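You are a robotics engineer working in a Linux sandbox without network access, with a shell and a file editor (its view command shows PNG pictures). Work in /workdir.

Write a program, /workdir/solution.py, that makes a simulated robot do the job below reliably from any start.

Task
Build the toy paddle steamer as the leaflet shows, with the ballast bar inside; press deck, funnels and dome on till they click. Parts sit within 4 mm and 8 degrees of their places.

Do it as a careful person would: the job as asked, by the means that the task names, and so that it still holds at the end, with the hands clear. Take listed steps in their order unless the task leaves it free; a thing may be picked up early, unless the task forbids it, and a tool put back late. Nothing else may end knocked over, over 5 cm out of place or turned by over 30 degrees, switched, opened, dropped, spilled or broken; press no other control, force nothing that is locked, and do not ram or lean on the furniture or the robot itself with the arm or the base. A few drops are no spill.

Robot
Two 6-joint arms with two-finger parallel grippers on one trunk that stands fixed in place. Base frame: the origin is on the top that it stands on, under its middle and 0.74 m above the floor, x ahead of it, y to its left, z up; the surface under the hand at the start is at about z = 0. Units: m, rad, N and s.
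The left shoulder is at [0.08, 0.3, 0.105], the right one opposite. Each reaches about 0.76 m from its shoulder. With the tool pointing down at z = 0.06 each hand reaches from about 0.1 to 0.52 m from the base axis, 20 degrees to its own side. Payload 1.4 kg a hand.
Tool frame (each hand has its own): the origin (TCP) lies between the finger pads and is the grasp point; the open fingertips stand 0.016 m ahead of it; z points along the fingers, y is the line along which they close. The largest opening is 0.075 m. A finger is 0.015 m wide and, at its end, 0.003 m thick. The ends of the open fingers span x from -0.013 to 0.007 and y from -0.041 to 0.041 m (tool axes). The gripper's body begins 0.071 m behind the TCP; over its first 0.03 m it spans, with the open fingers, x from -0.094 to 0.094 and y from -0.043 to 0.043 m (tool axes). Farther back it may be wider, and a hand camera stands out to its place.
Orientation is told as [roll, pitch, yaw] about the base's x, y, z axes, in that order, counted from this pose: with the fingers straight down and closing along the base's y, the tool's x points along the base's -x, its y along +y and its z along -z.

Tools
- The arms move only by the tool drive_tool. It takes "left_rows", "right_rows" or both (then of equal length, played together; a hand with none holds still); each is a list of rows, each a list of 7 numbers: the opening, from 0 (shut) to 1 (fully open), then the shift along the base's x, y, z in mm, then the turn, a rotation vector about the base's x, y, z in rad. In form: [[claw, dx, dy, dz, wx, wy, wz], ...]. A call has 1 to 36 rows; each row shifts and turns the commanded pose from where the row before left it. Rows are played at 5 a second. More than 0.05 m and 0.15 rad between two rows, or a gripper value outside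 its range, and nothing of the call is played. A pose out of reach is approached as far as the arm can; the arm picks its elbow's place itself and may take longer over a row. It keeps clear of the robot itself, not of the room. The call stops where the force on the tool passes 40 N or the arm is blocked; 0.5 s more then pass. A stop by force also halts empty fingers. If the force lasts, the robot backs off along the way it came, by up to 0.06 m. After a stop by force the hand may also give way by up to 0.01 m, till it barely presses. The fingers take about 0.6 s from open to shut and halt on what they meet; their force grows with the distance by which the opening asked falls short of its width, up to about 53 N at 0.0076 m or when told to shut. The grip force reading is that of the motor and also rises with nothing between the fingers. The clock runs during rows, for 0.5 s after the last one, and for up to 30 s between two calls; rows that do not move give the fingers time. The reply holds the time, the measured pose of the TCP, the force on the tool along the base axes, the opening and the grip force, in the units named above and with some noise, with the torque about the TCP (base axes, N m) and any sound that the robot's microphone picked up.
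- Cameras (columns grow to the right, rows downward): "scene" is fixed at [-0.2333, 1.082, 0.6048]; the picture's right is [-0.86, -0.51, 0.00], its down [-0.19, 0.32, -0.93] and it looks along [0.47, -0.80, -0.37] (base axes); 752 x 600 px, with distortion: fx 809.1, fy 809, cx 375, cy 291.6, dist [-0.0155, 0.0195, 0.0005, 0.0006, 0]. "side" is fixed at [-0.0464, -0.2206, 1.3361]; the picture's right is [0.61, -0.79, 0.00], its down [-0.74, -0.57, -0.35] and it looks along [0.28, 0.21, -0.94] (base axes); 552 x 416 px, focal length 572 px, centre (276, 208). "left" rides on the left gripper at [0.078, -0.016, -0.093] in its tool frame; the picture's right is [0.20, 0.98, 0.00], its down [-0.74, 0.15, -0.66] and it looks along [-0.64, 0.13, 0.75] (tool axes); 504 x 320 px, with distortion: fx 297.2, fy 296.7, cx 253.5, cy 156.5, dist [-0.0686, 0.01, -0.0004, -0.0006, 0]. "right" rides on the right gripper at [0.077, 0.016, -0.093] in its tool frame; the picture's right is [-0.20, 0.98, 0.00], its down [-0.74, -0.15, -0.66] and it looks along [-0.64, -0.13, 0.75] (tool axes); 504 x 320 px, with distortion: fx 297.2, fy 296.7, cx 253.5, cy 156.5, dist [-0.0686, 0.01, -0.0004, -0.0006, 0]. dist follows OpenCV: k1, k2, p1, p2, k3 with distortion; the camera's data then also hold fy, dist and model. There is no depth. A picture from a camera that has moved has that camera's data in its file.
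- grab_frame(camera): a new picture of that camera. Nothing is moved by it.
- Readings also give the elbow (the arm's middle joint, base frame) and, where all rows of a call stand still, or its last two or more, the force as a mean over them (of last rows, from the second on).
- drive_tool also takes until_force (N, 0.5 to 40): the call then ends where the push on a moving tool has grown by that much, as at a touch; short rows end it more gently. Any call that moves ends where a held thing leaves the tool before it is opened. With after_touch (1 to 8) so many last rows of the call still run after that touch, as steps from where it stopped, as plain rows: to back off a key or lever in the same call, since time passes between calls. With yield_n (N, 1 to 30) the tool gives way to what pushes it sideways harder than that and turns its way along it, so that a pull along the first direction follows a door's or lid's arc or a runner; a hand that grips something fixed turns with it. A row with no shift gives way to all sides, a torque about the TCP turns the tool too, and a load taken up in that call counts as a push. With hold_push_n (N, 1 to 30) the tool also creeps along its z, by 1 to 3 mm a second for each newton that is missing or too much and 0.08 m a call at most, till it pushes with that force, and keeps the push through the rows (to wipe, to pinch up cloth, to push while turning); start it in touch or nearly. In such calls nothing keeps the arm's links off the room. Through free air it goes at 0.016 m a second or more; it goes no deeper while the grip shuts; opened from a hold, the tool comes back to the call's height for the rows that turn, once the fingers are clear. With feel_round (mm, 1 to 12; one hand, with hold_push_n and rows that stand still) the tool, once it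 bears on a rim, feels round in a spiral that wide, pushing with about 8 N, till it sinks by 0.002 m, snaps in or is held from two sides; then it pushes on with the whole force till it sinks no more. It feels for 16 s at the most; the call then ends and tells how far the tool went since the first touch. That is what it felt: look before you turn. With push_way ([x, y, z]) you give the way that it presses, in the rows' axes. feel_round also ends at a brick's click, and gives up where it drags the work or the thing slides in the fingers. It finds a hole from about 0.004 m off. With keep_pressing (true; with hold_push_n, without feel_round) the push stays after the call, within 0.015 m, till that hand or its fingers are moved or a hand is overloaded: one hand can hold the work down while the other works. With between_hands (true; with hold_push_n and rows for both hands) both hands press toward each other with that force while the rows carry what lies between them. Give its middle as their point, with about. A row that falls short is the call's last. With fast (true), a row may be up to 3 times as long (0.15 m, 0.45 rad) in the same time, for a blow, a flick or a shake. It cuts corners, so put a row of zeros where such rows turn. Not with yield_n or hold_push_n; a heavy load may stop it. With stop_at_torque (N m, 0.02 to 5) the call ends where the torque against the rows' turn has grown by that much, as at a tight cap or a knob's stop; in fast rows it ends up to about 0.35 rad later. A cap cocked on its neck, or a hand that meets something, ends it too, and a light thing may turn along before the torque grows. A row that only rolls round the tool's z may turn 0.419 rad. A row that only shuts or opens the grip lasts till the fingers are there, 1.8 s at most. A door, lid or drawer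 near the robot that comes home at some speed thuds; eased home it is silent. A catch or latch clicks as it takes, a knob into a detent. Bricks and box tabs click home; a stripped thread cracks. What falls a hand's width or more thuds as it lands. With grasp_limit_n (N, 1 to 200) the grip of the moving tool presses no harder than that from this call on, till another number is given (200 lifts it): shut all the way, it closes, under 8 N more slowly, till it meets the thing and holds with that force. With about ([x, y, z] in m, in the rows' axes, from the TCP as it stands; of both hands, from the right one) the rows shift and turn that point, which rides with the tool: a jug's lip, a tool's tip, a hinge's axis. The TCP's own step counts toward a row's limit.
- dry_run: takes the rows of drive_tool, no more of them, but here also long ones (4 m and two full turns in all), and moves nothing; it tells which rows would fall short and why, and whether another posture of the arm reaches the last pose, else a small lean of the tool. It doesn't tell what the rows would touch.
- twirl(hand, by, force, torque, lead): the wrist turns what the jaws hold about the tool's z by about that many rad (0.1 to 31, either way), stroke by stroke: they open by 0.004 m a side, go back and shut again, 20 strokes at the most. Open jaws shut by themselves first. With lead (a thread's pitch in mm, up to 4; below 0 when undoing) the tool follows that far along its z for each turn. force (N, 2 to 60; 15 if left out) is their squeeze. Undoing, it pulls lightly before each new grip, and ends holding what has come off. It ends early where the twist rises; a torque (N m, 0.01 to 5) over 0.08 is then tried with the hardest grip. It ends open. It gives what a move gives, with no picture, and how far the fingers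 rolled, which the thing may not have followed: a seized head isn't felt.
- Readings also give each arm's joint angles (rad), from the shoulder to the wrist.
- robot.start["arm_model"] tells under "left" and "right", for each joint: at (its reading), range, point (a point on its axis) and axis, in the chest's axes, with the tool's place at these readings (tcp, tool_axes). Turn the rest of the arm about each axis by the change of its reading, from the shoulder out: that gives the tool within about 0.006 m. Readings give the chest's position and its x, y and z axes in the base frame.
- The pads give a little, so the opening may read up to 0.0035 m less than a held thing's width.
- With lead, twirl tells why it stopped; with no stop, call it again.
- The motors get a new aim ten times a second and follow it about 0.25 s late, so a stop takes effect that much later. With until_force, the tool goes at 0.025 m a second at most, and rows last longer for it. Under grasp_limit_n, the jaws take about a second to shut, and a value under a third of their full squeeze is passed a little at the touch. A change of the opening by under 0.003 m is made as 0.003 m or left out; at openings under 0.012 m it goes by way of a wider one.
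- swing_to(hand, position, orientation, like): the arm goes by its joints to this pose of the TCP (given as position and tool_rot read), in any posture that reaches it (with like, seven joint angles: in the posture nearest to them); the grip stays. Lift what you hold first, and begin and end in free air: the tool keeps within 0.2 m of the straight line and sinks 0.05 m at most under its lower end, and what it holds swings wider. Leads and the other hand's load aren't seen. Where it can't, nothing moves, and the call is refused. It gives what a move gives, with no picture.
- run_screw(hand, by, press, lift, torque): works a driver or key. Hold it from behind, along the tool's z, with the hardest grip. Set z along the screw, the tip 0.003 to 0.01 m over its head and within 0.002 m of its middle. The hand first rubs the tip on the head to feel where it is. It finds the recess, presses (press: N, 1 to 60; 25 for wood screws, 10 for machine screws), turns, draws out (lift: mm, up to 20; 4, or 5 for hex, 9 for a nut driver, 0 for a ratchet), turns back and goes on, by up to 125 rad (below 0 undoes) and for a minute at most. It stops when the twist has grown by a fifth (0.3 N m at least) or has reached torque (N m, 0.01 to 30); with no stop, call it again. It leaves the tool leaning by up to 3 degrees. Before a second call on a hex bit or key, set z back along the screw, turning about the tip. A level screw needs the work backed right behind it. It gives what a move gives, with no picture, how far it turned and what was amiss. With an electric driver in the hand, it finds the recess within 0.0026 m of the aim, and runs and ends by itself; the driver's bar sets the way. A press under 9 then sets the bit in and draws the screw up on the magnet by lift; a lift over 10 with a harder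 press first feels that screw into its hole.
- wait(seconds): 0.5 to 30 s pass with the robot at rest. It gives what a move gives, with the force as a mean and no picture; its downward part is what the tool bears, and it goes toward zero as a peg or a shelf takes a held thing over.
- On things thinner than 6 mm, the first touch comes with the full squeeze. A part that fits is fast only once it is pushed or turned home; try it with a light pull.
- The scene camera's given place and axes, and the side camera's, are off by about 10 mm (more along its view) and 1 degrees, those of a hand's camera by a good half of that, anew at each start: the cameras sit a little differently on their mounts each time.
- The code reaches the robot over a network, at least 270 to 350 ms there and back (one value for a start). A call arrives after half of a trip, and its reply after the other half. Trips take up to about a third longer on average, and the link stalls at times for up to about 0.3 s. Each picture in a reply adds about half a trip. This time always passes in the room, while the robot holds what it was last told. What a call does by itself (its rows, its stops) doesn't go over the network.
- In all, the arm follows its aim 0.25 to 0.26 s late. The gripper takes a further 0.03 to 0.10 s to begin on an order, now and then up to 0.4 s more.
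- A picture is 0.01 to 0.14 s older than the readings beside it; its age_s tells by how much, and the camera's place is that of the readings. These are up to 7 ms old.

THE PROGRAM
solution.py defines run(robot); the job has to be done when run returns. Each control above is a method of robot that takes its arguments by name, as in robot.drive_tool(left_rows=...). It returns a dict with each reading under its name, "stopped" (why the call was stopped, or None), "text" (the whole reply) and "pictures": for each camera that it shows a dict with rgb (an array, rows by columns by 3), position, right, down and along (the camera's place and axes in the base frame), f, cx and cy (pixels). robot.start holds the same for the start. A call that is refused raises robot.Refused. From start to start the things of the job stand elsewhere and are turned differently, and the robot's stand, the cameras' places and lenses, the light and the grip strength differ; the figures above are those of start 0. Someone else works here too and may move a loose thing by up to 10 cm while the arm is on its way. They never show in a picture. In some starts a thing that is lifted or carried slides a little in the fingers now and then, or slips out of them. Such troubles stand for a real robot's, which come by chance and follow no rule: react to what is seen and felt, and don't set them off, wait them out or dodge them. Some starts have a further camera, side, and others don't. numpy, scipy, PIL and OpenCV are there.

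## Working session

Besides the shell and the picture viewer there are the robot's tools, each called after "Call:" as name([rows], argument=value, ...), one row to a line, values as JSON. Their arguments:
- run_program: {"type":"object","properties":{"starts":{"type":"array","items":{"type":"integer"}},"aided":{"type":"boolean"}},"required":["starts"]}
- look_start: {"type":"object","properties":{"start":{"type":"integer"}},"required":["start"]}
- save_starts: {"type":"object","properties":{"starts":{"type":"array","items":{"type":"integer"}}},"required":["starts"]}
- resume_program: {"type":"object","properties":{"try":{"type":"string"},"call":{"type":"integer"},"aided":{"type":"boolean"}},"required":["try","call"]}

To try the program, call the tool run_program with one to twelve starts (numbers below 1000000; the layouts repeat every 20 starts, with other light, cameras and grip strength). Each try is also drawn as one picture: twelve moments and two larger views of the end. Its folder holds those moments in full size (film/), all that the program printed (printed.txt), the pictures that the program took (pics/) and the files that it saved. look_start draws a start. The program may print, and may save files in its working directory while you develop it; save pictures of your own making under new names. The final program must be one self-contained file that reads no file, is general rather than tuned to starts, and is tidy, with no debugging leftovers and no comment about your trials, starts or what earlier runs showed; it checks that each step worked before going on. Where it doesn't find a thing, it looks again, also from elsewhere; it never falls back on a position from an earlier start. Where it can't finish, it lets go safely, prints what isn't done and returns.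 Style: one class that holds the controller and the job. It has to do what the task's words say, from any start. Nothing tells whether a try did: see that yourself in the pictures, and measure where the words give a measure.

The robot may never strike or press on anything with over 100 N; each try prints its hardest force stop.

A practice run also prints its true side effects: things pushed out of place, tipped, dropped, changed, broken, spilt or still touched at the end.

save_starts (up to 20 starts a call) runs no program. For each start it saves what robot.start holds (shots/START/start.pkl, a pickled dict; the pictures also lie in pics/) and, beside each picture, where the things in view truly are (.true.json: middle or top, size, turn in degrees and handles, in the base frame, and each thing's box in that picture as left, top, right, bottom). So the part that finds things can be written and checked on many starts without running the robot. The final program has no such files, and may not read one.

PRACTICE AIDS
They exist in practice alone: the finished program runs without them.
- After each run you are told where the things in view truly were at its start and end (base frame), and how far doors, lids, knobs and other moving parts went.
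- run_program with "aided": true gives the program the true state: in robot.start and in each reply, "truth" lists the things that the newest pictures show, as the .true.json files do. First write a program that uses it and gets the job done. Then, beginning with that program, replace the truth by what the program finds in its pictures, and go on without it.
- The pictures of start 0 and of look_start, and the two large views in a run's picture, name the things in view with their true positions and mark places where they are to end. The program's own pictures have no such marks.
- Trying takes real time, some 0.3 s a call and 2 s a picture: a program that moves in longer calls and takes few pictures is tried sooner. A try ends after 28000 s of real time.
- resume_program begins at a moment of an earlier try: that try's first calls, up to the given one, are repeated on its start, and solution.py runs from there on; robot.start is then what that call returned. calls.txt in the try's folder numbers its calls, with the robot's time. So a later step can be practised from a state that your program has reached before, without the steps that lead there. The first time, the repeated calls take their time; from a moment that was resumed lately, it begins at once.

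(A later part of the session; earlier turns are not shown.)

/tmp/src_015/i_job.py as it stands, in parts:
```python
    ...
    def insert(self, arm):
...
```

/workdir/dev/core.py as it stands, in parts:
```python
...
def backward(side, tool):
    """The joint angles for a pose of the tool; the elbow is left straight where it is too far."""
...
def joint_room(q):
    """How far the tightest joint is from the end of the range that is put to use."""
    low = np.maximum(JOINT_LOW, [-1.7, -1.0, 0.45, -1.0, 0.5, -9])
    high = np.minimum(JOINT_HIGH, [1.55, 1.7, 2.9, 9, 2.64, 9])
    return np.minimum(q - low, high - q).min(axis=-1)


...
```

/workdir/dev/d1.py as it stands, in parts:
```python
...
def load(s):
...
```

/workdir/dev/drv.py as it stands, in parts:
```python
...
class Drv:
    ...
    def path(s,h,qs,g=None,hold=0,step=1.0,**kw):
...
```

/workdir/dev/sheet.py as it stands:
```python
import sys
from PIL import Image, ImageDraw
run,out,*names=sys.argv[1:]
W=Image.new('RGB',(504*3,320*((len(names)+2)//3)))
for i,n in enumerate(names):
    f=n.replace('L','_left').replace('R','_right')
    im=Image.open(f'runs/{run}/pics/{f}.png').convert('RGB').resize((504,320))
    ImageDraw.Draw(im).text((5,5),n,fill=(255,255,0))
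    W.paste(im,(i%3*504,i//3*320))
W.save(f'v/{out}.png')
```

Call:
run_program(starts=[270,271,272,273,274,275,276,277,278,279])

```text
start 270: the program ran to its end; ended at 1356 s after 711 calls; force stops 0; side effects: none; picture: runs/035_start270/film.png
truly, at the start (base frame, m): ballast bar middle [0.236, 0.444, 0.017], turned -80.0 degrees; paddle wheel middle [0.27, 0.329, 0.036], turned -90.0 degrees; toy cabin middle [0.339, 0.444, 0.023], turned 89.0 degrees; cabin roof middle [0.465, -0.07, 0.03], turned -90.0 degrees; toy wheelhouse middle [0.32, -0.177, 0.028], turned -138.0 degrees; toy lifebuoy middle [0.211, -0.241, 0.01], turned -94.0 degrees; toy barrel middle [0.204, -0.172, 0.013], turned -84.0 degrees; toy mast middle [0.275, -0.06, 0.049], turned -90.0 degrees; toy deck middle [0.48, 0.434, 0.04], turned -166.0 degrees; toy funnel middle [0.323, -0.067, 0.02], turned 135.0 degrees; toy funnel middle [0.479, 0.021, 0.02], turned 148.0 degrees; wheelhouse dome middle [0.461, -0.241, 0.015], turned 70.0 degrees; grey work board middle [0.365, 0.13, 0.02], turned -90.0 degrees; toy hull middle [0.345, 0.131, 0.037], turned -90.0 degrees; paddle steamer leaflet middle [0.619, 0.109, 0.133], turned -91.0 degrees; yellow t-shirt middle [0.324, 0.664, 0.032], its own corners (two of the hem, then the upper outer ends) [[0.235, 0.656, 0.002], [0.309, 0.669, 0.001], [0.368, 0.566, 0.001], [0.265, 0.74, 0.001]], the middle of its top edge [0.411, 0.641, 0.002], 22% lying open
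truly, at the end (base frame, m): ballast bar middle [0.347, 0.141, 0.023], turned 88.0 degrees; paddle wheel middle [0.35, 0.266, 0.043], turned -91.0 degrees; toy cabin middle [0.347, 0.137, 0.063], turned -91.0 degrees; cabin roof middle [0.347, 0.137, 0.088], turned -91.0 degrees; toy wheelhouse middle [0.347, 0.1, 0.105], turned -91.0 degrees; toy lifebuoy middle [0.349, 0.21, 0.054], turned 19.0 degrees; toy barrel middle [0.345, 0.067, 0.062], turned -86.0 degrees; toy mast middle [0.344, 0.024, 0.087], turned 43.0 degrees; toy deck middle [0.347, 0.142, 0.068], turned -92.0 degrees; toy funnel middle [0.348, 0.175, 0.108], turned -106.0 degrees; toy funnel middle [0.347, 0.136, 0.108], turned -154.0 degrees; wheelhouse dome middle [0.347, 0.1, 0.125], turned -107.0 degrees; yellow t-shirt middle [0.324, 0.664, 0.032], its own corners (two of the hem, then the upper outer ends) [[0.235, 0.656, 0.002], [0.309, 0.669, 0.001], [0.368, 0.566, 0.001], [0.265, 0.74, 0.001]], the middle of its top edge [0.411, 0.641, 0.002], 22% lying open; toy hull middle [0.347, 0.136, 0.037], turned -92.0 degrees; grey work board middle [0.365, 0.13, 0.02], turned -90.0 degrees
The steamer is built.

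start 271: the program ran to its end; ended at 1264 s after 653 calls; force stops 0; side effects: none; picture: runs/035_start271/film.png
truly, at the start (base frame, m): ballast bar middle [0.268, 0.213, 0.017], turned -96.0 degrees; paddle wheel middle [0.22, 0.129, 0.036], turned -90.0 degrees; toy cabin middle [0.158, 0.019, 0.022], turned -120.0 degrees; cabin roof middle [0.415, -0.27, 0.03], turned -90.0 degrees; toy wheelhouse middle [0.461, -0.452, 0.019], turned -163.0 degrees; toy lifebuoy middle [0.15, -0.416, 0.01], turned 22.0 degrees; toy barrel middle [0.394, -0.443, 0.013], turned 153.0 degrees; toy mast middle [0.225, -0.26, 0.049], turned -90.0 degrees; toy deck middle [0.422, 0.244, 0.04], turned 105.0 degrees; toy funnel middle [0.37, -0.14, 0.02], turned 121.0 degrees; toy funnel middle [0.383, -0.097, 0.02], turned 153.0 degrees; wheelhouse dome middle [0.236, -0.408, 0.018], turned -26.0 degrees; yellow t-shirt middle [0.274, 0.464, 0.032], its own corners (two of the hem, then the upper outer ends) [[0.185, 0.456, 0.002], [0.259, 0.469, 0.001], [0.318, 0.366, 0.001], [0.215, 0.54, 0.001]], the middle of its top edge [0.361, 0.441, 0.002], 22% lying open; toy hull middle [0.295, -0.069, 0.037], turned -90.0 degrees; grey work board middle [0.315, -0.07, 0.02], turned -90.0 degrees; paddle steamer leaflet middle [0.565, -0.07, 0.133], turned -90.0 degrees
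truly, at the end (base frame, m): ballast bar middle [0.291, -0.057, 0.023], turned 90.0 degrees; paddle wheel middle [0.29, 0.067, 0.043], turned -89.0 degrees; toy cabin middle [0.291, -0.062, 0.063], turned -89.0 degrees; cabin roof middle [0.291, -0.062, 0.088], turned -89.0 degrees; toy wheelhouse middle [0.292, -0.097, 0.105], turned 1.0 degrees; toy lifebuoy middle [0.29, 0.011, 0.054], turned 171.0 degrees; toy barrel middle [0.292, -0.131, 0.062], turned 48.0 degrees; toy mast middle [0.292, -0.175, 0.087], turned -75.0 degrees; toy deck middle [0.291, -0.057, 0.068], turned -89.0 degrees; toy funnel middle [0.291, -0.063, 0.108], turned -89.0 degrees; toy funnel middle [0.29, -0.023, 0.108], turned 167.0 degrees; wheelhouse dome middle [0.292, -0.097, 0.125], turned -100.0 degrees; yellow t-shirt middle [0.274, 0.464, 0.032], its own corners (two of the hem, then the upper outer ends) [[0.185, 0.456, 0.002], [0.259, 0.469, 0.001], [0.318, 0.366, 0.001], [0.215, 0.54, 0.001]], the middle of its top edge [0.361, 0.441, 0.002], 22% lying open; toy hull middle [0.291, -0.063, 0.037], turned -89.0 degrees; grey work board middle [0.315, -0.07, 0.02], turned -90.0 degrees
The steamer is built.

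start 272: the program ran to its end; ended at 1445 s after 724 calls; force stops 0; side effects: none; picture: runs/035_start272/film.png
truly, at the start (base frame, m): ballast bar middle [0.235, 0.349, 0.017], turned -70.0 degrees; paddle wheel middle [0.22, 0.229, 0.036], turned -90.0 degrees; toy cabin middle [0.315, 0.3, 0.023], turned -90.0 degrees; cabin roof middle [0.415, -0.17, 0.03], turned -90.0 degrees; toy wheelhouse middle [0.274, -0.306, 0.028], turned -87.0 degrees; toy lifebuoy middle [0.15, -0.223, 0.01], turned 148.0 degrees; toy barrel middle [0.232, -0.031, 0.022], turned -92.0 degrees; toy mast middle [0.225, -0.16, 0.049], turned -90.0 degrees; toy deck middle [0.474, 0.333, 0.039], turned -41.0 degrees; toy funnel middle [0.387, 0.051, 0.02], turned -40.0 degrees; toy funnel middle [0.282, -0.243, 0.02], turned 55.0 degrees; wheelhouse dome middle [0.166, -0.297, 0.018], turned 75.0 degrees; grey work board middle [0.315, 0.03, 0.02], turned -90.0 degrees; yellow t-shirt middle [0.274, 0.564, 0.032], its own corners (two of the hem, then the upper outer ends) [[0.185, 0.556, 0.002], [0.259, 0.569, 0.001], [0.318, 0.466, 0.001], [0.215, 0.64, 0.001]], the middle of its top edge [0.361, 0.541, 0.002], 22% lying open; paddle steamer leaflet middle [0.565, 0.03, 0.133], turned -90.0 degrees; toy hull middle [0.295, 0.031, 0.037], turned -90.0 degrees
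truly, at the end (base frame, m): ballast bar middle [0.29, 0.04, 0.023], turned -90.0 degrees; paddle wheel middle [0.289, 0.164, 0.043], turned -89.0 degrees; toy cabin middle [0.291, 0.036, 0.063], turned -90.0 degrees; cabin roof middle [0.29, 0.036, 0.088], turned -90.0 degrees; toy wheelhouse middle [0.29, 0.0, 0.105], turned 91.0 degrees; toy lifebuoy middle [0.29, 0.109, 0.054], turned -15.0 degrees; toy barrel middle [0.291, -0.034, 0.062], turned -62.0 degrees; toy mast middle [0.291, -0.078, 0.087], turned 53.0 degrees; toy deck middle [0.291, 0.04, 0.068], turned -90.0 degrees; toy funnel middle [0.29, 0.074, 0.108], turned 69.0 degrees; toy funnel middle [0.291, 0.034, 0.108], turned -50.0 degrees; wheelhouse dome middle [0.29, 0.0, 0.125], turned 59.0 degrees; yellow t-shirt middle [0.274, 0.564, 0.032], its own corners (two of the hem, then the upper outer ends) [[0.185, 0.556, 0.002], [0.259, 0.569, 0.001], [0.318, 0.466, 0.001], [0.215, 0.64, 0.001]], the middle of its top edge [0.361, 0.541, 0.002], 22% lying open
Mishap: the cabin is not where it was
The steamer is built.

start 273: the program ran to its end; ended at 1748 s after 882 calls; force stops 0; side effects: none; picture: runs/035_start273/film.png
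truly, at the start (base frame, m): ballast bar middle [0.263, 0.354, 0.017], turned -90.0 degrees; paddle wheel middle [0.27, 0.279, 0.036], turned -90.0 degrees; toy cabin middle [0.28, 0.437, 0.023], turned 177.0 degrees; cabin roof middle [0.465, -0.12, 0.03], turned -90.0 degrees; toy wheelhouse middle [0.202, -0.256, 0.025], turned 28.0 degrees; toy lifebuoy middle [0.321, -0.289, 0.011], turned 172.0 degrees; toy barrel middle [0.462, -0.313, 0.01], turned -174.0 degrees; toy mast middle [0.275, -0.11, 0.049], turned -90.0 degrees; toy deck middle [0.514, 0.403, 0.04], turned 8.0 degrees; toy funnel middle [0.424, 0.031, 0.02], turned 156.0 degrees; toy funnel middle [0.451, 0.139, 0.02], turned 157.0 degrees; wheelhouse dome middle [0.521, -0.224, 0.016], turned -81.0 degrees; grey work board middle [0.365, 0.08, 0.02], turned -90.0 degrees; toy hull middle [0.345, 0.081, 0.037], turned -90.0 degrees; paddle steamer leaflet middle [0.621, 0.07, 0.133], turned -91.0 degrees; yellow t-shirt middle [0.324, 0.614, 0.032], its own corners (two of the hem, then the upper outer ends) [[0.235, 0.606, 0.002], [0.309, 0.619, 0.001], [0.368, 0.516, 0.001], [0.265, 0.69, 0.001]], the middle of its top edge [0.411, 0.591, 0.002], 22% lying open
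truly, at the end (base frame, m): ballast bar middle [0.343, 0.088, 0.023], turned 90.0 degrees; paddle wheel middle [0.341, 0.213, 0.043], turned 90.0 degrees; toy cabin middle [0.344, 0.083, 0.063], turned -90.0 degrees; cabin roof middle [0.344, 0.083, 0.088], turned -89.0 degrees; toy wheelhouse middle [0.344, 0.048, 0.105], turned 91.0 degrees; toy lifebuoy middle [0.343, 0.158, 0.054], turned 131.0 degrees; toy mast middle [0.344, -0.029, 0.087], turned 134.0 degrees; toy deck middle [0.344, 0.089, 0.068], turned -90.0 degrees; toy funnel middle [0.344, 0.123, 0.108], turned -165.0 degrees; toy funnel middle [0.344, 0.083, 0.108], turned -157.0 degrees; wheelhouse dome middle [0.344, 0.048, 0.125], turned -4.0 degrees; yellow t-shirt middle [0.324, 0.614, 0.032], its own corners (two of the hem, then the upper outer ends) [[0.235, 0.606, 0.002], [0.309, 0.619, 0.001], [0.368, 0.516, 0.001], [0.265, 0.69, 0.001]], the middle of its top edge [0.411, 0.591, 0.002], 22% lying open; grey work board middle [0.365, 0.08, 0.02], turned -90.0 degrees; toy hull middle [0.344, 0.083, 0.037], turned -90.0 degrees
Mishap: something is in the way of the right hand
Mishap: something is in the way of the right hand
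The steamer is built.

start 274: the program ran to its end; ended at 1493 s after 776 calls; force stops 0; side effects: none; picture: runs/035_start274/film.png
truly, at the start (base frame, m): ballast bar middle [0.208, 0.307, 0.015], turned 71.0 degrees; paddle wheel middle [0.27, 0.229, 0.036], turned -90.0 degrees; toy cabin middle [0.364, 0.347, 0.023], turned 1.0 degrees; cabin roof middle [0.465, -0.17, 0.03], turned -90.0 degrees; toy wheelhouse middle [0.349, -0.324, 0.028], turned -73.0 degrees; toy lifebuoy middle [0.212, -0.21, 0.013], turned 122.0 degrees; toy barrel middle [0.242, -0.278, 0.022], turned -147.0 degrees; toy mast middle [0.275, -0.16, 0.049], turned -90.0 degrees; toy deck middle [0.446, 0.206, 0.04], turned -100.0 degrees; toy funnel middle [0.498, -0.262, 0.02], turned 105.0 degrees; toy funnel middle [0.384, -0.161, 0.02], turned 75.0 degrees; wheelhouse dome middle [0.411, -0.272, 0.018], turned -166.0 degrees; grey work board middle [0.365, 0.03, 0.02], turned -90.0 degrees; paddle steamer leaflet middle [0.625, 0.103, 0.133], turned -90.0 degrees; yellow t-shirt middle [0.324, 0.564, 0.032], its own corners (two of the hem, then the upper outer ends) [[0.235, 0.556, 0.002], [0.309, 0.569, 0.001], [0.368, 0.466, 0.001], [0.265, 0.64, 0.001]], the middle of its top edge [0.411, 0.541, 0.002], 22% lying open; toy hull middle [0.345, 0.031, 0.037], turned -90.0 degrees
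truly, at the end (base frame, m): ballast bar middle [0.342, 0.036, 0.023], turned -90.0 degrees; paddle wheel middle [0.341, 0.16, 0.043], turned 90.0 degrees; toy cabin middle [0.342, 0.03, 0.063], turned -90.0 degrees; cabin roof middle [0.342, 0.031, 0.088], turned -90.0 degrees; toy wheelhouse middle [0.342, -0.004, 0.105], turned 0.0 degrees; toy lifebuoy middle [0.342, 0.106, 0.054], turned -35.0 degrees; toy barrel middle [0.342, -0.038, 0.062], turned -102.0 degrees; toy mast middle [0.342, -0.082, 0.087], turned -90.0 degrees; toy deck middle [0.342, 0.036, 0.068], turned -90.0 degrees; toy funnel middle [0.342, 0.07, 0.108], turned -45.0 degrees; toy funnel middle [0.342, 0.03, 0.108], turned -46.0 degrees; wheelhouse dome middle [0.342, -0.004, 0.125], turned 44.0 degrees; yellow t-shirt middle [0.324, 0.564, 0.032], its own corners (two of the hem, then the upper outer ends) [[0.235, 0.556, 0.002], [0.309, 0.569, 0.001], [0.368, 0.466, 0.001], [0.265, 0.64, 0.001]], the middle of its top edge [0.411, 0.541, 0.002], 22% lying open
Mishap: the rear funnel has shifted in the fingers
The steamer is built.

start 275: the program ran to its end; ended at 1441 s after 780 calls; force stops 0; side effects: none; picture: runs/035_start275/film.png
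truly, at the start (base frame, m): ballast bar middle [0.201, 0.202, 0.014], turned -17.0 degrees; paddle wheel middle [0.27, 0.129, 0.036], turned -90.0 degrees; toy cabin middle [0.33, 0.269, 0.023], turned -32.0 degrees; cabin roof middle [0.465, -0.27, 0.03], turned -90.0 degrees; toy wheelhouse middle [0.531, -0.416, 0.024], turned -121.0 degrees; toy lifebuoy middle [0.371, -0.437, 0.011], turned -166.0 degrees; toy barrel middle [0.2, -0.334, 0.013], turned 82.0 degrees; toy mast middle [0.275, -0.26, 0.049], turned -90.0 degrees; toy deck middle [0.465, 0.165, 0.04], turned -90.0 degrees; toy funnel middle [0.477, -0.149, 0.02], turned 141.0 degrees; toy funnel middle [0.339, -0.25, 0.02], turned -166.0 degrees; wheelhouse dome middle [0.28, -0.445, 0.014], turned -52.0 degrees; yellow t-shirt middle [0.324, 0.464, 0.032], its own corners (two of the hem, then the upper outer ends) [[0.235, 0.456, 0.002], [0.309, 0.469, 0.001], [0.368, 0.366, 0.001], [0.265, 0.54, 0.001]], the middle of its top edge [0.411, 0.441, 0.002], 22% lying open; toy hull middle [0.345, -0.069, 0.037], turned -90.0 degrees; grey work board middle [0.365, -0.07, 0.02], turned -90.0 degrees; paddle steamer leaflet middle [0.615, -0.07, 0.133], turned -90.0 degrees
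truly, at the end (base frame, m): ballast bar middle [0.345, -0.068, 0.023], turned 89.0 degrees; paddle wheel middle [0.345, 0.057, 0.043], turned -90.0 degrees; toy cabin middle [0.344, -0.072, 0.063], turned -91.0 degrees; cabin roof middle [0.344, -0.072, 0.088], turned -91.0 degrees; toy wheelhouse middle [0.344, -0.109, 0.105], turned -1.0 degrees; toy lifebuoy middle [0.345, 0.002, 0.054], turned 15.0 degrees; toy barrel middle [0.343, -0.142, 0.062], turned 156.0 degrees; toy mast middle [0.343, -0.186, 0.087], turned 173.0 degrees; toy deck middle [0.344, -0.068, 0.068], turned -91.0 degrees; toy funnel middle [0.345, -0.034, 0.108], turned 136.0 degrees; toy funnel middle [0.344, -0.074, 0.108], turned 150.0 degrees; wheelhouse dome middle [0.344, -0.109, 0.125], turned 128.0 degrees; yellow t-shirt middle [0.324, 0.464, 0.032], its own corners (two of the hem, then the upper outer ends) [[0.235, 0.456, 0.002], [0.309, 0.469, 0.001], [0.368, 0.366, 0.001], [0.265, 0.54, 0.001]], the middle of its top edge [0.411, 0.441, 0.002], 22% lying open; toy hull middle [0.344, -0.073, 0.037], turned -91.0 degrees
The steamer is built.

start 276: the program ran to its end; ended at 1430 s after 736 calls; force stops 0; side effects: none; picture: runs/035_start276/film.png
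truly, at the start (base frame, m): ballast bar middle [0.304, 0.427, 0.017], turned 84.0 degrees; paddle wheel middle [0.27, 0.329, 0.036], turned -90.0 degrees; toy cabin middle [0.365, 0.4, 0.023], turned -90.0 degrees; cabin roof middle [0.465, -0.07, 0.03], turned -90.0 degrees; toy wheelhouse middle [0.2, -0.067, 0.024], turned -54.0 degrees; toy lifebuoy middle [0.212, -0.131, 0.013], turned -74.0 degrees; toy barrel middle [0.252, -0.187, 0.022], turned -88.0 degrees; toy mast middle [0.275, -0.06, 0.049], turned -90.0 degrees; toy deck middle [0.511, 0.413, 0.04], turned 6.0 degrees; toy funnel middle [0.385, -0.102, 0.02], turned 160.0 degrees; toy funnel middle [0.415, 0.033, 0.02], turned -49.0 degrees; wheelhouse dome middle [0.371, -0.189, 0.018], turned -35.0 degrees; grey work board middle [0.365, 0.13, 0.02], turned -90.0 degrees; toy hull middle [0.345, 0.131, 0.037], turned -90.0 degrees; paddle steamer leaflet middle [0.626, 0.127, 0.133], turned -90.0 degrees; yellow t-shirt middle [0.324, 0.664, 0.032], its own corners (two of the hem, then the upper outer ends) [[0.235, 0.656, 0.002], [0.309, 0.669, 0.001], [0.368, 0.566, 0.001], [0.265, 0.74, 0.001]], the middle of its top edge [0.411, 0.641, 0.002], 22% lying open
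truly, at the end (base frame, m): ballast bar middle [0.343, 0.142, 0.023], turned -91.0 degrees; paddle wheel middle [0.342, 0.267, 0.043], turned -90.0 degrees; toy cabin middle [0.343, 0.138, 0.063], turned -90.0 degrees; cabin roof middle [0.343, 0.138, 0.088], turned -90.0 degrees; toy wheelhouse middle [0.342, 0.102, 0.105], turned 0.0 degrees; toy lifebuoy middle [0.344, 0.212, 0.054], turned -40.0 degrees; toy barrel middle [0.343, 0.068, 0.062], turned -57.0 degrees; toy mast middle [0.343, 0.024, 0.087], turned 134.0 degrees; toy deck middle [0.343, 0.142, 0.068], turned -90.0 degrees; toy funnel middle [0.343, 0.176, 0.108], turned 165.0 degrees; toy funnel middle [0.343, 0.136, 0.108], turned -167.0 degrees; wheelhouse dome middle [0.342, 0.102, 0.125], turned 160.0 degrees; yellow t-shirt middle [0.324, 0.664, 0.032], its own corners (two of the hem, then the upper outer ends) [[0.235, 0.656, 0.002], [0.309, 0.669, 0.001], [0.368, 0.566, 0.001], [0.265, 0.74, 0.001]], the middle of its top edge [0.411, 0.641, 0.002], 22% lying open; toy hull middle [0.343, 0.137, 0.037], turned -90.0 degrees; grey work board middle [0.365, 0.13, 0.02], turned -90.0 degrees
The steamer is built.

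start 277: the program ran to its end; ended at 1364 s after 712 calls; force stops 0; side effects: none; picture: runs/035_start277/film.png
truly, at the start (base frame, m): ballast bar middle [0.159, 0.069, 0.016], turned 142.0 degrees; paddle wheel middle [0.22, 0.179, 0.036], turned -90.0 degrees; toy cabin middle [0.289, 0.314, 0.023], turned -117.0 degrees; cabin roof middle [0.415, -0.22, 0.03], turned -90.0 degrees; toy wheelhouse middle [0.27, -0.361, 0.028], turned -146.0 degrees; toy lifebuoy middle [0.172, -0.353, 0.014], turned -128.0 degrees; toy barrel middle [0.373, -0.377, 0.022], turned -20.0 degrees; toy mast middle [0.225, -0.21, 0.049], turned -90.0 degrees; toy deck middle [0.415, 0.215, 0.04], turned -90.0 degrees; toy funnel middle [0.495, -0.275, 0.011], turned -165.0 degrees; toy funnel middle [0.276, -0.294, 0.02], turned -151.0 degrees; wheelhouse dome middle [0.415, -0.33, 0.018], turned -90.0 degrees; yellow t-shirt middle [0.274, 0.514, 0.032], its own corners (two of the hem, then the upper outer ends) [[0.185, 0.506, 0.002], [0.259, 0.519, 0.001], [0.318, 0.416, 0.001], [0.215, 0.59, 0.001]], the middle of its top edge [0.361, 0.491, 0.002], 22% lying open; toy hull middle [0.295, -0.019, 0.037], turned -90.0 degrees; grey work board middle [0.315, -0.02, 0.02], turned -90.0 degrees; paddle steamer leaflet middle [0.565, -0.02, 0.133], turned -90.0 degrees
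truly, at the end (base frame, m): ballast bar middle [0.296, -0.01, 0.023], turned 91.0 degrees; paddle wheel middle [0.293, 0.115, 0.043], turned -89.0 degrees; toy cabin middle [0.296, -0.014, 0.063], turned -89.0 degrees; cabin roof middle [0.297, -0.014, 0.088], turned -89.0 degrees; toy wheelhouse middle [0.298, -0.05, 0.105], turned -89.0 degrees; toy lifebuoy middle [0.295, 0.06, 0.054], turned 115.0 degrees; toy barrel middle [0.298, -0.083, 0.062], turned -17.0 degrees; toy mast middle [0.299, -0.127, 0.087], turned 48.0 degrees; toy deck middle [0.296, -0.009, 0.068], turned -89.0 degrees; toy funnel middle [0.296, 0.025, 0.108], turned 45.0 degrees; toy funnel middle [0.296, -0.015, 0.108], turned 168.0 degrees; wheelhouse dome middle [0.298, -0.05, 0.125], turned -74.0 degrees; yellow t-shirt middle [0.274, 0.514, 0.032], its own corners (two of the hem, then the upper outer ends) [[0.185, 0.506, 0.002], [0.259, 0.519, 0.001], [0.318, 0.416, 0.001], [0.215, 0.59, 0.001]], the middle of its top edge [0.361, 0.491, 0.002], 22% lying open
The steamer is built.

start 278: the program ran to its end; ended at 1526 s after 822 calls; force stops 0; side effects: none; picture: runs/035_start278/film.png
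truly, at the start (base frame, m): ballast bar middle [0.22, 0.323, 0.017], turned -111.0 degrees; paddle wheel middle [0.27, 0.229, 0.036], turned -90.0 degrees; toy cabin middle [0.234, 0.095, 0.023], turned 31.0 degrees; cabin roof middle [0.465, -0.17, 0.03], turned -90.0 degrees; toy wheelhouse middle [0.23, -0.195, 0.028], turned -74.0 degrees; toy lifebuoy middle [0.412, -0.271, 0.014], turned -166.0 degrees; toy barrel middle [0.441, -0.364, 0.01], turned 4.0 degrees; toy mast middle [0.275, -0.16, 0.049], turned -90.0 degrees; toy deck middle [0.511, 0.338, 0.04], turned -144.0 degrees; toy funnel middle [0.471, -0.013, 0.02], turned -143.0 degrees; toy funnel middle [0.487, -0.267, 0.02], turned 129.0 degrees; wheelhouse dome middle [0.304, -0.277, 0.018], turned -177.0 degrees; grey work board middle [0.365, 0.03, 0.02], turned -90.0 degrees; yellow t-shirt middle [0.324, 0.564, 0.032], its own corners (two of the hem, then the upper outer ends) [[0.235, 0.556, 0.002], [0.309, 0.569, 0.001], [0.368, 0.466, 0.001], [0.265, 0.64, 0.001]], the middle of its top edge [0.411, 0.541, 0.002], 22% lying open; toy hull middle [0.345, 0.031, 0.037], turned -90.0 degrees; paddle steamer leaflet middle [0.615, 0.03, 0.133], turned -90.0 degrees
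truly, at the end (base frame, m): ballast bar middle [0.342, 0.042, 0.023], turned 89.0 degrees; paddle wheel middle [0.341, 0.166, 0.043], turned 91.0 degrees; toy cabin middle [0.342, 0.037, 0.063], turned -90.0 degrees; cabin roof middle [0.342, 0.038, 0.088], turned -90.0 degrees; toy wheelhouse middle [0.342, 0.002, 0.105], turned 1.0 degrees; toy lifebuoy middle [0.342, 0.111, 0.054], turned 119.0 degrees; toy barrel middle [0.342, -0.032, 0.062], turned 24.0 degrees; toy mast middle [0.343, -0.076, 0.087], turned 136.0 degrees; toy deck middle [0.342, 0.042, 0.068], turned -90.0 degrees; toy funnel middle [0.342, 0.036, 0.108], turned -143.0 degrees; toy funnel middle [0.342, 0.076, 0.108], turned -160.0 degrees; wheelhouse dome middle [0.342, 0.002, 0.125], turned 65.0 degrees; yellow t-shirt middle [0.324, 0.564, 0.032], its own corners (two of the hem, then the upper outer ends) [[0.235, 0.556, 0.002], [0.309, 0.569, 0.001], [0.368, 0.466, 0.001], [0.265, 0.64, 0.001]], the middle of its top edge [0.411, 0.541, 0.002], 22% lying open
The steamer is built.

start 279: the program ran to its end; ended at 1397 s after 714 calls; force stops 0; side effects: none; picture: runs/035_start279/film.png
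truly, at the start (base frame, m): ballast bar middle [0.2, 0.084, 0.017], turned -160.0 degrees; paddle wheel middle [0.22, 0.179, 0.036], turned -90.0 degrees; toy cabin middle [0.292, 0.32, 0.023], turned 69.0 degrees; cabin roof middle [0.415, -0.22, 0.03], turned -90.0 degrees; toy wheelhouse middle [0.479, -0.391, 0.023], turned 56.0 degrees; toy lifebuoy middle [0.176, -0.386, 0.012], turned -121.0 degrees; toy barrel middle [0.217, -0.299, 0.022], turned -123.0 degrees; toy mast middle [0.225, -0.21, 0.049], turned -90.0 degrees; toy deck middle [0.388, 0.275, 0.04], turned 92.0 degrees; toy funnel middle [0.368, 0.074, 0.02], turned 164.0 degrees; toy funnel middle [0.371, -0.118, 0.02], turned 99.0 degrees; wheelhouse dome middle [0.411, -0.372, 0.018], turned -98.0 degrees; yellow t-shirt middle [0.274, 0.514, 0.032], its own corners (two of the hem, then the upper outer ends) [[0.185, 0.506, 0.002], [0.259, 0.519, 0.001], [0.318, 0.416, 0.001], [0.215, 0.59, 0.001]], the middle of its top edge [0.361, 0.491, 0.002], 22% lying open; toy hull middle [0.295, -0.019, 0.037], turned -90.0 degrees; grey work board middle [0.315, -0.02, 0.02], turned -90.0 degrees; paddle steamer leaflet middle [0.565, -0.02, 0.133], turned -90.0 degrees
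truly, at the end (base frame, m): ballast bar middle [0.292, -0.008, 0.023], turned -91.0 degrees; paddle wheel middle [0.292, 0.116, 0.043], turned -90.0 degrees; toy cabin middle [0.292, -0.013, 0.063], turned -90.0 degrees; cabin roof middle [0.293, -0.013, 0.088], turned -89.0 degrees; toy wheelhouse middle [0.294, -0.049, 0.105], turned -179.0 degrees; toy lifebuoy middle [0.292, 0.061, 0.054], turned 16.0 degrees; toy barrel middle [0.292, -0.082, 0.062], turned -17.0 degrees; toy mast middle [0.292, -0.126, 0.087], turned 149.0 degrees; toy deck middle [0.292, -0.008, 0.068], turned -90.0 degrees; toy funnel middle [0.292, -0.014, 0.108], turned -53.0 degrees; toy funnel middle [0.292, 0.026, 0.108], turned -105.0 degrees; wheelhouse dome middle [0.294, -0.049, 0.125], turned 115.0 degrees; yellow t-shirt middle [0.274, 0.514, 0.032], its own corners (two of the hem, then the upper outer ends) [[0.185, 0.506, 0.002], [0.259, 0.519, 0.001], [0.318, 0.416, 0.001], [0.215, 0.59, 0.001]], the middle of its top edge [0.361, 0.491, 0.002], 22% lying open
The steamer is built.
```

```bash
cd /workdir && cmp solution.py runs/035_start273/solution.py && echo same && ls runs/035_start273/pics | grep png | sed 's/.png//; s/_left/L/; s/_right/R/' | tr '\n' ' '; echo; grep -n swing runs/035_start273/calls.txt; python dev/sheet.py 035_start273 e273 $(ls runs/035_start273/pics | grep png | tail -6 | sed 's/.png//; s/_left/L/; s/_right/R/')
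```

```text
same
000L 000R 000_scene 000_side 005L 008L 011L 015R 018R 021R 026L 029L 034L 038R 042R 046R 051L 053L 056L 058L 060L 065R 067R 070R 072R 074R 080L 083L 087L 090L 099L 101L 119L 123L 128L 131L 135L 138L 141L 150L 153L 155L 159L 160L 165L 169L 175L 179L 182L 185L 189L 192L 195L 202L 204L 222L 228L 231L 236R 239R 242R 245R 252R 258R 265R 269R 272R 276R 283R 292R 295R 304R 310R 314R 318R 325R 329R 331R 336R 340R 350L 353L 356L 359L 363R 370R 383L 386L 389L 392L 394L 396L 399L 401L 403L 406R 416R 420R 423R 426R 434R 439R 444R 449R 454R 458R 462R 466R 469R 472R 475R 482R 493R 496R 500L 503L 511L 514L 517L 521L 525L 529L 533L 536L 539L 543L 546L 551L 553L 555L 559L 563L 570L 573L 578L 582L 585L 589R 592R 595R 599R 607R 609R 612R 617R 622R 626R 630R 636R 641R 645R 648R 651R 654R 657R 660R 673R 680R 682R 687R 690R 696R 700R 705L 708L 711L 714L 720L 731L 734L 737L 741L 750L 752L 756L 759L 765L 768L 772R 775R 780R 783R 789R 800R 803R 806R 809R 819R 825R 829R 833R 837R 840R 843R 846R 850R 853R 861R 863R 867R 870R 878R 881R 884R 887R 890R 893R 902R 909R 912R 916R 919R 923R 926R 930L 934R 937R 941L 
303:303 615.5 s swing_to
334:334 679.3 s swing_to
556:556 1122.5 s swing_to
```

View /workdir/v/e273.png

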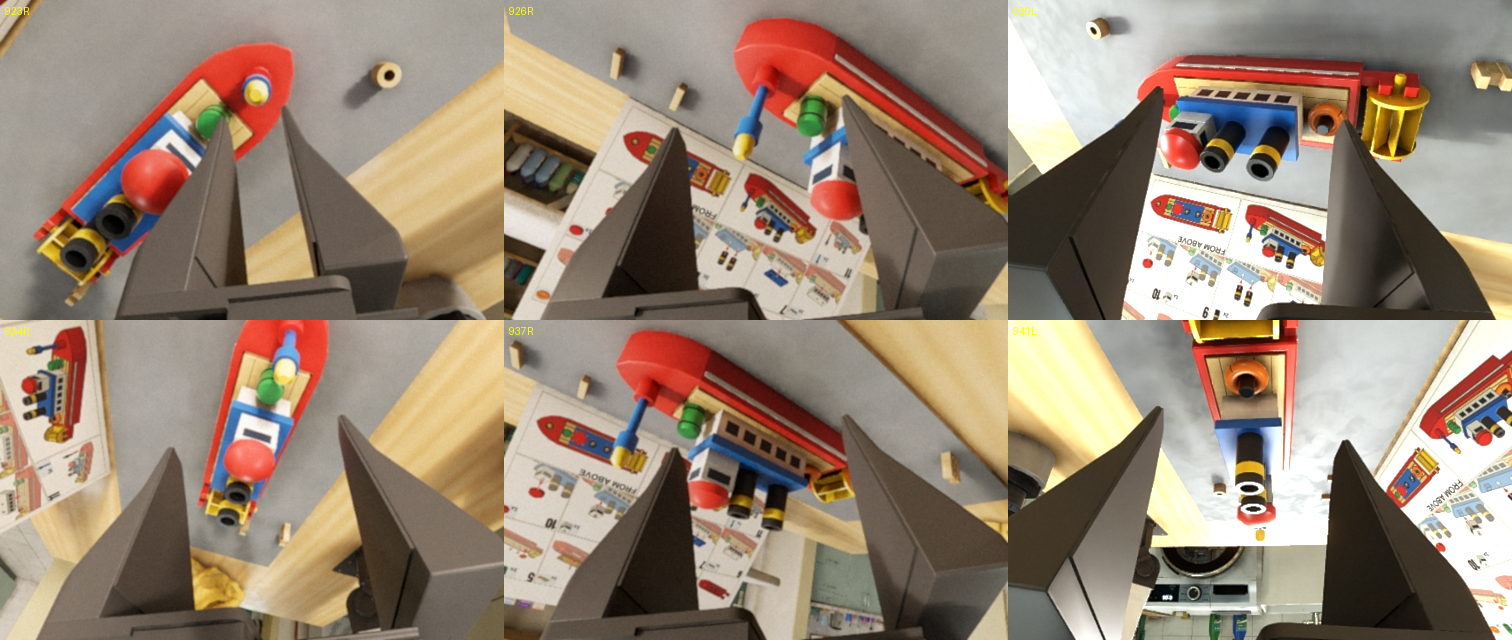

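```bash
cd /workdir && export OMP_NUM_THREADS=1 && python dev/sheet.py 035_start273 m273 292R 295R 325R 336R 340R 363R 370R 406R 416R && python - <<'E'
import json,sys
sys.path.insert(0,'dev')
from core import *
np.set_printoptions(precision=3,suppress=True,linewidth=170)
M=np.eye(4);M[:3,0]=[-0.20,0.98,0];M[:3,1]=[-0.74,-0.15,-0.66];M[:3,2]=[-0.64,-0.13,0.75];M[:3,3]=[0.077,0.016,-0.093]
u,_,v=np.linalg.svd(M[:3,:3]);M[:3,:3]=u@v
for n in [292,295,304,310,314,318,325,329,331,336,340,363,370,406,416,420,423,426,434]:
    d=json.load(open(f'runs/035_start273/pics/{n}_right.json'))
    C=np.eye(4);C[:3,0]=d['right'];C[:3,1]=d['down'];C[:3,2]=d['along'];C[:3,3]=d['position']
    T=C@np.linalg.inv(M);q=backward(-1,T)
    print(n,'tcp',T[:3,3],'z',T[:3,2],'q',q,'jroom %.2f'%joint_room(q))
E
```

```text
292 tcp [0.337 0.156 0.1  ] z [ 0.03   0.436 -0.899] q [ 1.     0.951  0.543  1.245  1.358 -0.52 ] jroom 0.09
295 tcp [0.338 0.156 0.1  ] z [ 0.036  0.43  -0.902] q [ 1.001  0.955  0.538  1.249  1.368 -0.519] jroom 0.09
304 tcp [0.338 0.156 0.096] z [ 0.038  0.425 -0.904] q [ 1.003  0.953  0.556  1.236  1.373 -0.52 ] jroom 0.11
310 tcp [0.336 0.157 0.099] z [ 0.027  0.431 -0.902] q [ 1.002  0.967  0.514  1.263  1.36  -0.519] jroom 0.06
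314 tcp [0.336 0.158 0.092] z [ 0.019  0.422 -0.907] q [ 1.003  0.984  0.508  1.266  1.359 -0.519] jroom 0.06
318 tcp [0.337 0.157 0.101] z [ 0.029  0.435 -0.9  ] q [ 1.     0.967  0.509  1.265  1.358 -0.52 ] jroom 0.06
325 tcp [0.337 0.156 0.096] z [ 0.03   0.429 -0.903] q [ 1.001  0.949  0.564  1.232  1.363 -0.52 ] jroom 0.11
329 tcp [0.337 0.156 0.092] z [ 0.022  0.418 -0.908] q [ 1.002  0.98   0.516  1.263  1.363 -0.519] jroom 0.07
331 tcp [0.337 0.156 0.094] z [ 0.025  0.42  -0.907] q [ 1.002  0.976  0.517  1.264  1.364 -0.52 ] jroom 0.07
336 tcp [0.336 0.158 0.094] z [ 0.014  0.414 -0.91 ] q [ 1.002  1.046  0.377  1.345  1.358 -0.515] jroom -0.07
340 tcp [0.337 0.158 0.096] z [ 0.019  0.424 -0.906] q [ 1.     1.014  0.432  1.31   1.356 -0.515] jroom -0.02
363 tcp [0.334 0.163 0.11 ] z [ 0.215  0.375 -0.902] q [1.033 0.988 0.434 1.273 1.563 0.02 ] jroom -0.02
370 tcp [0.337 0.163 0.097] z [ 0.214  0.354 -0.91 ] q [1.032 1.012 0.439 1.264 1.573 0.004] jroom -0.01
406 tcp [ 0.331 -0.193  0.048] z [ 0.375 -0.192 -0.907] q [ 0.45  -0.036  2.17   0.734  1.914  0.954] jroom 0.73
416 tcp [ 0.313 -0.187  0.072] z [ 0.227  0.053 -0.972] q [ 0.286 -0.107  2.143  0.87   1.585  1.087] jroom 0.66
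420 tcp [ 0.324 -0.224  0.068] z [-0.07   0.258 -0.964] q [ 0.197  0.193  1.845  1.123  1.301 -0.522] jroom 0.41
423 tcp [ 0.328 -0.213  0.047] z [ 0.012  0.318 -0.948] q [-0.028  0.059  2.178  0.902  1.247  1.553] jroom 0.51
426 tcp [ 0.329 -0.207  0.03 ] z [ 0.021  0.312 -0.95 ] q [-0.001  0.083  2.225  0.812  1.253  1.591] jroom 0.47
434 tcp [0.335 0.164 0.117] z [ 0.392  0.045 -0.919] q [ 1.217  0.919  0.65   1.381  1.931 -1.911] jroom 0.15
```

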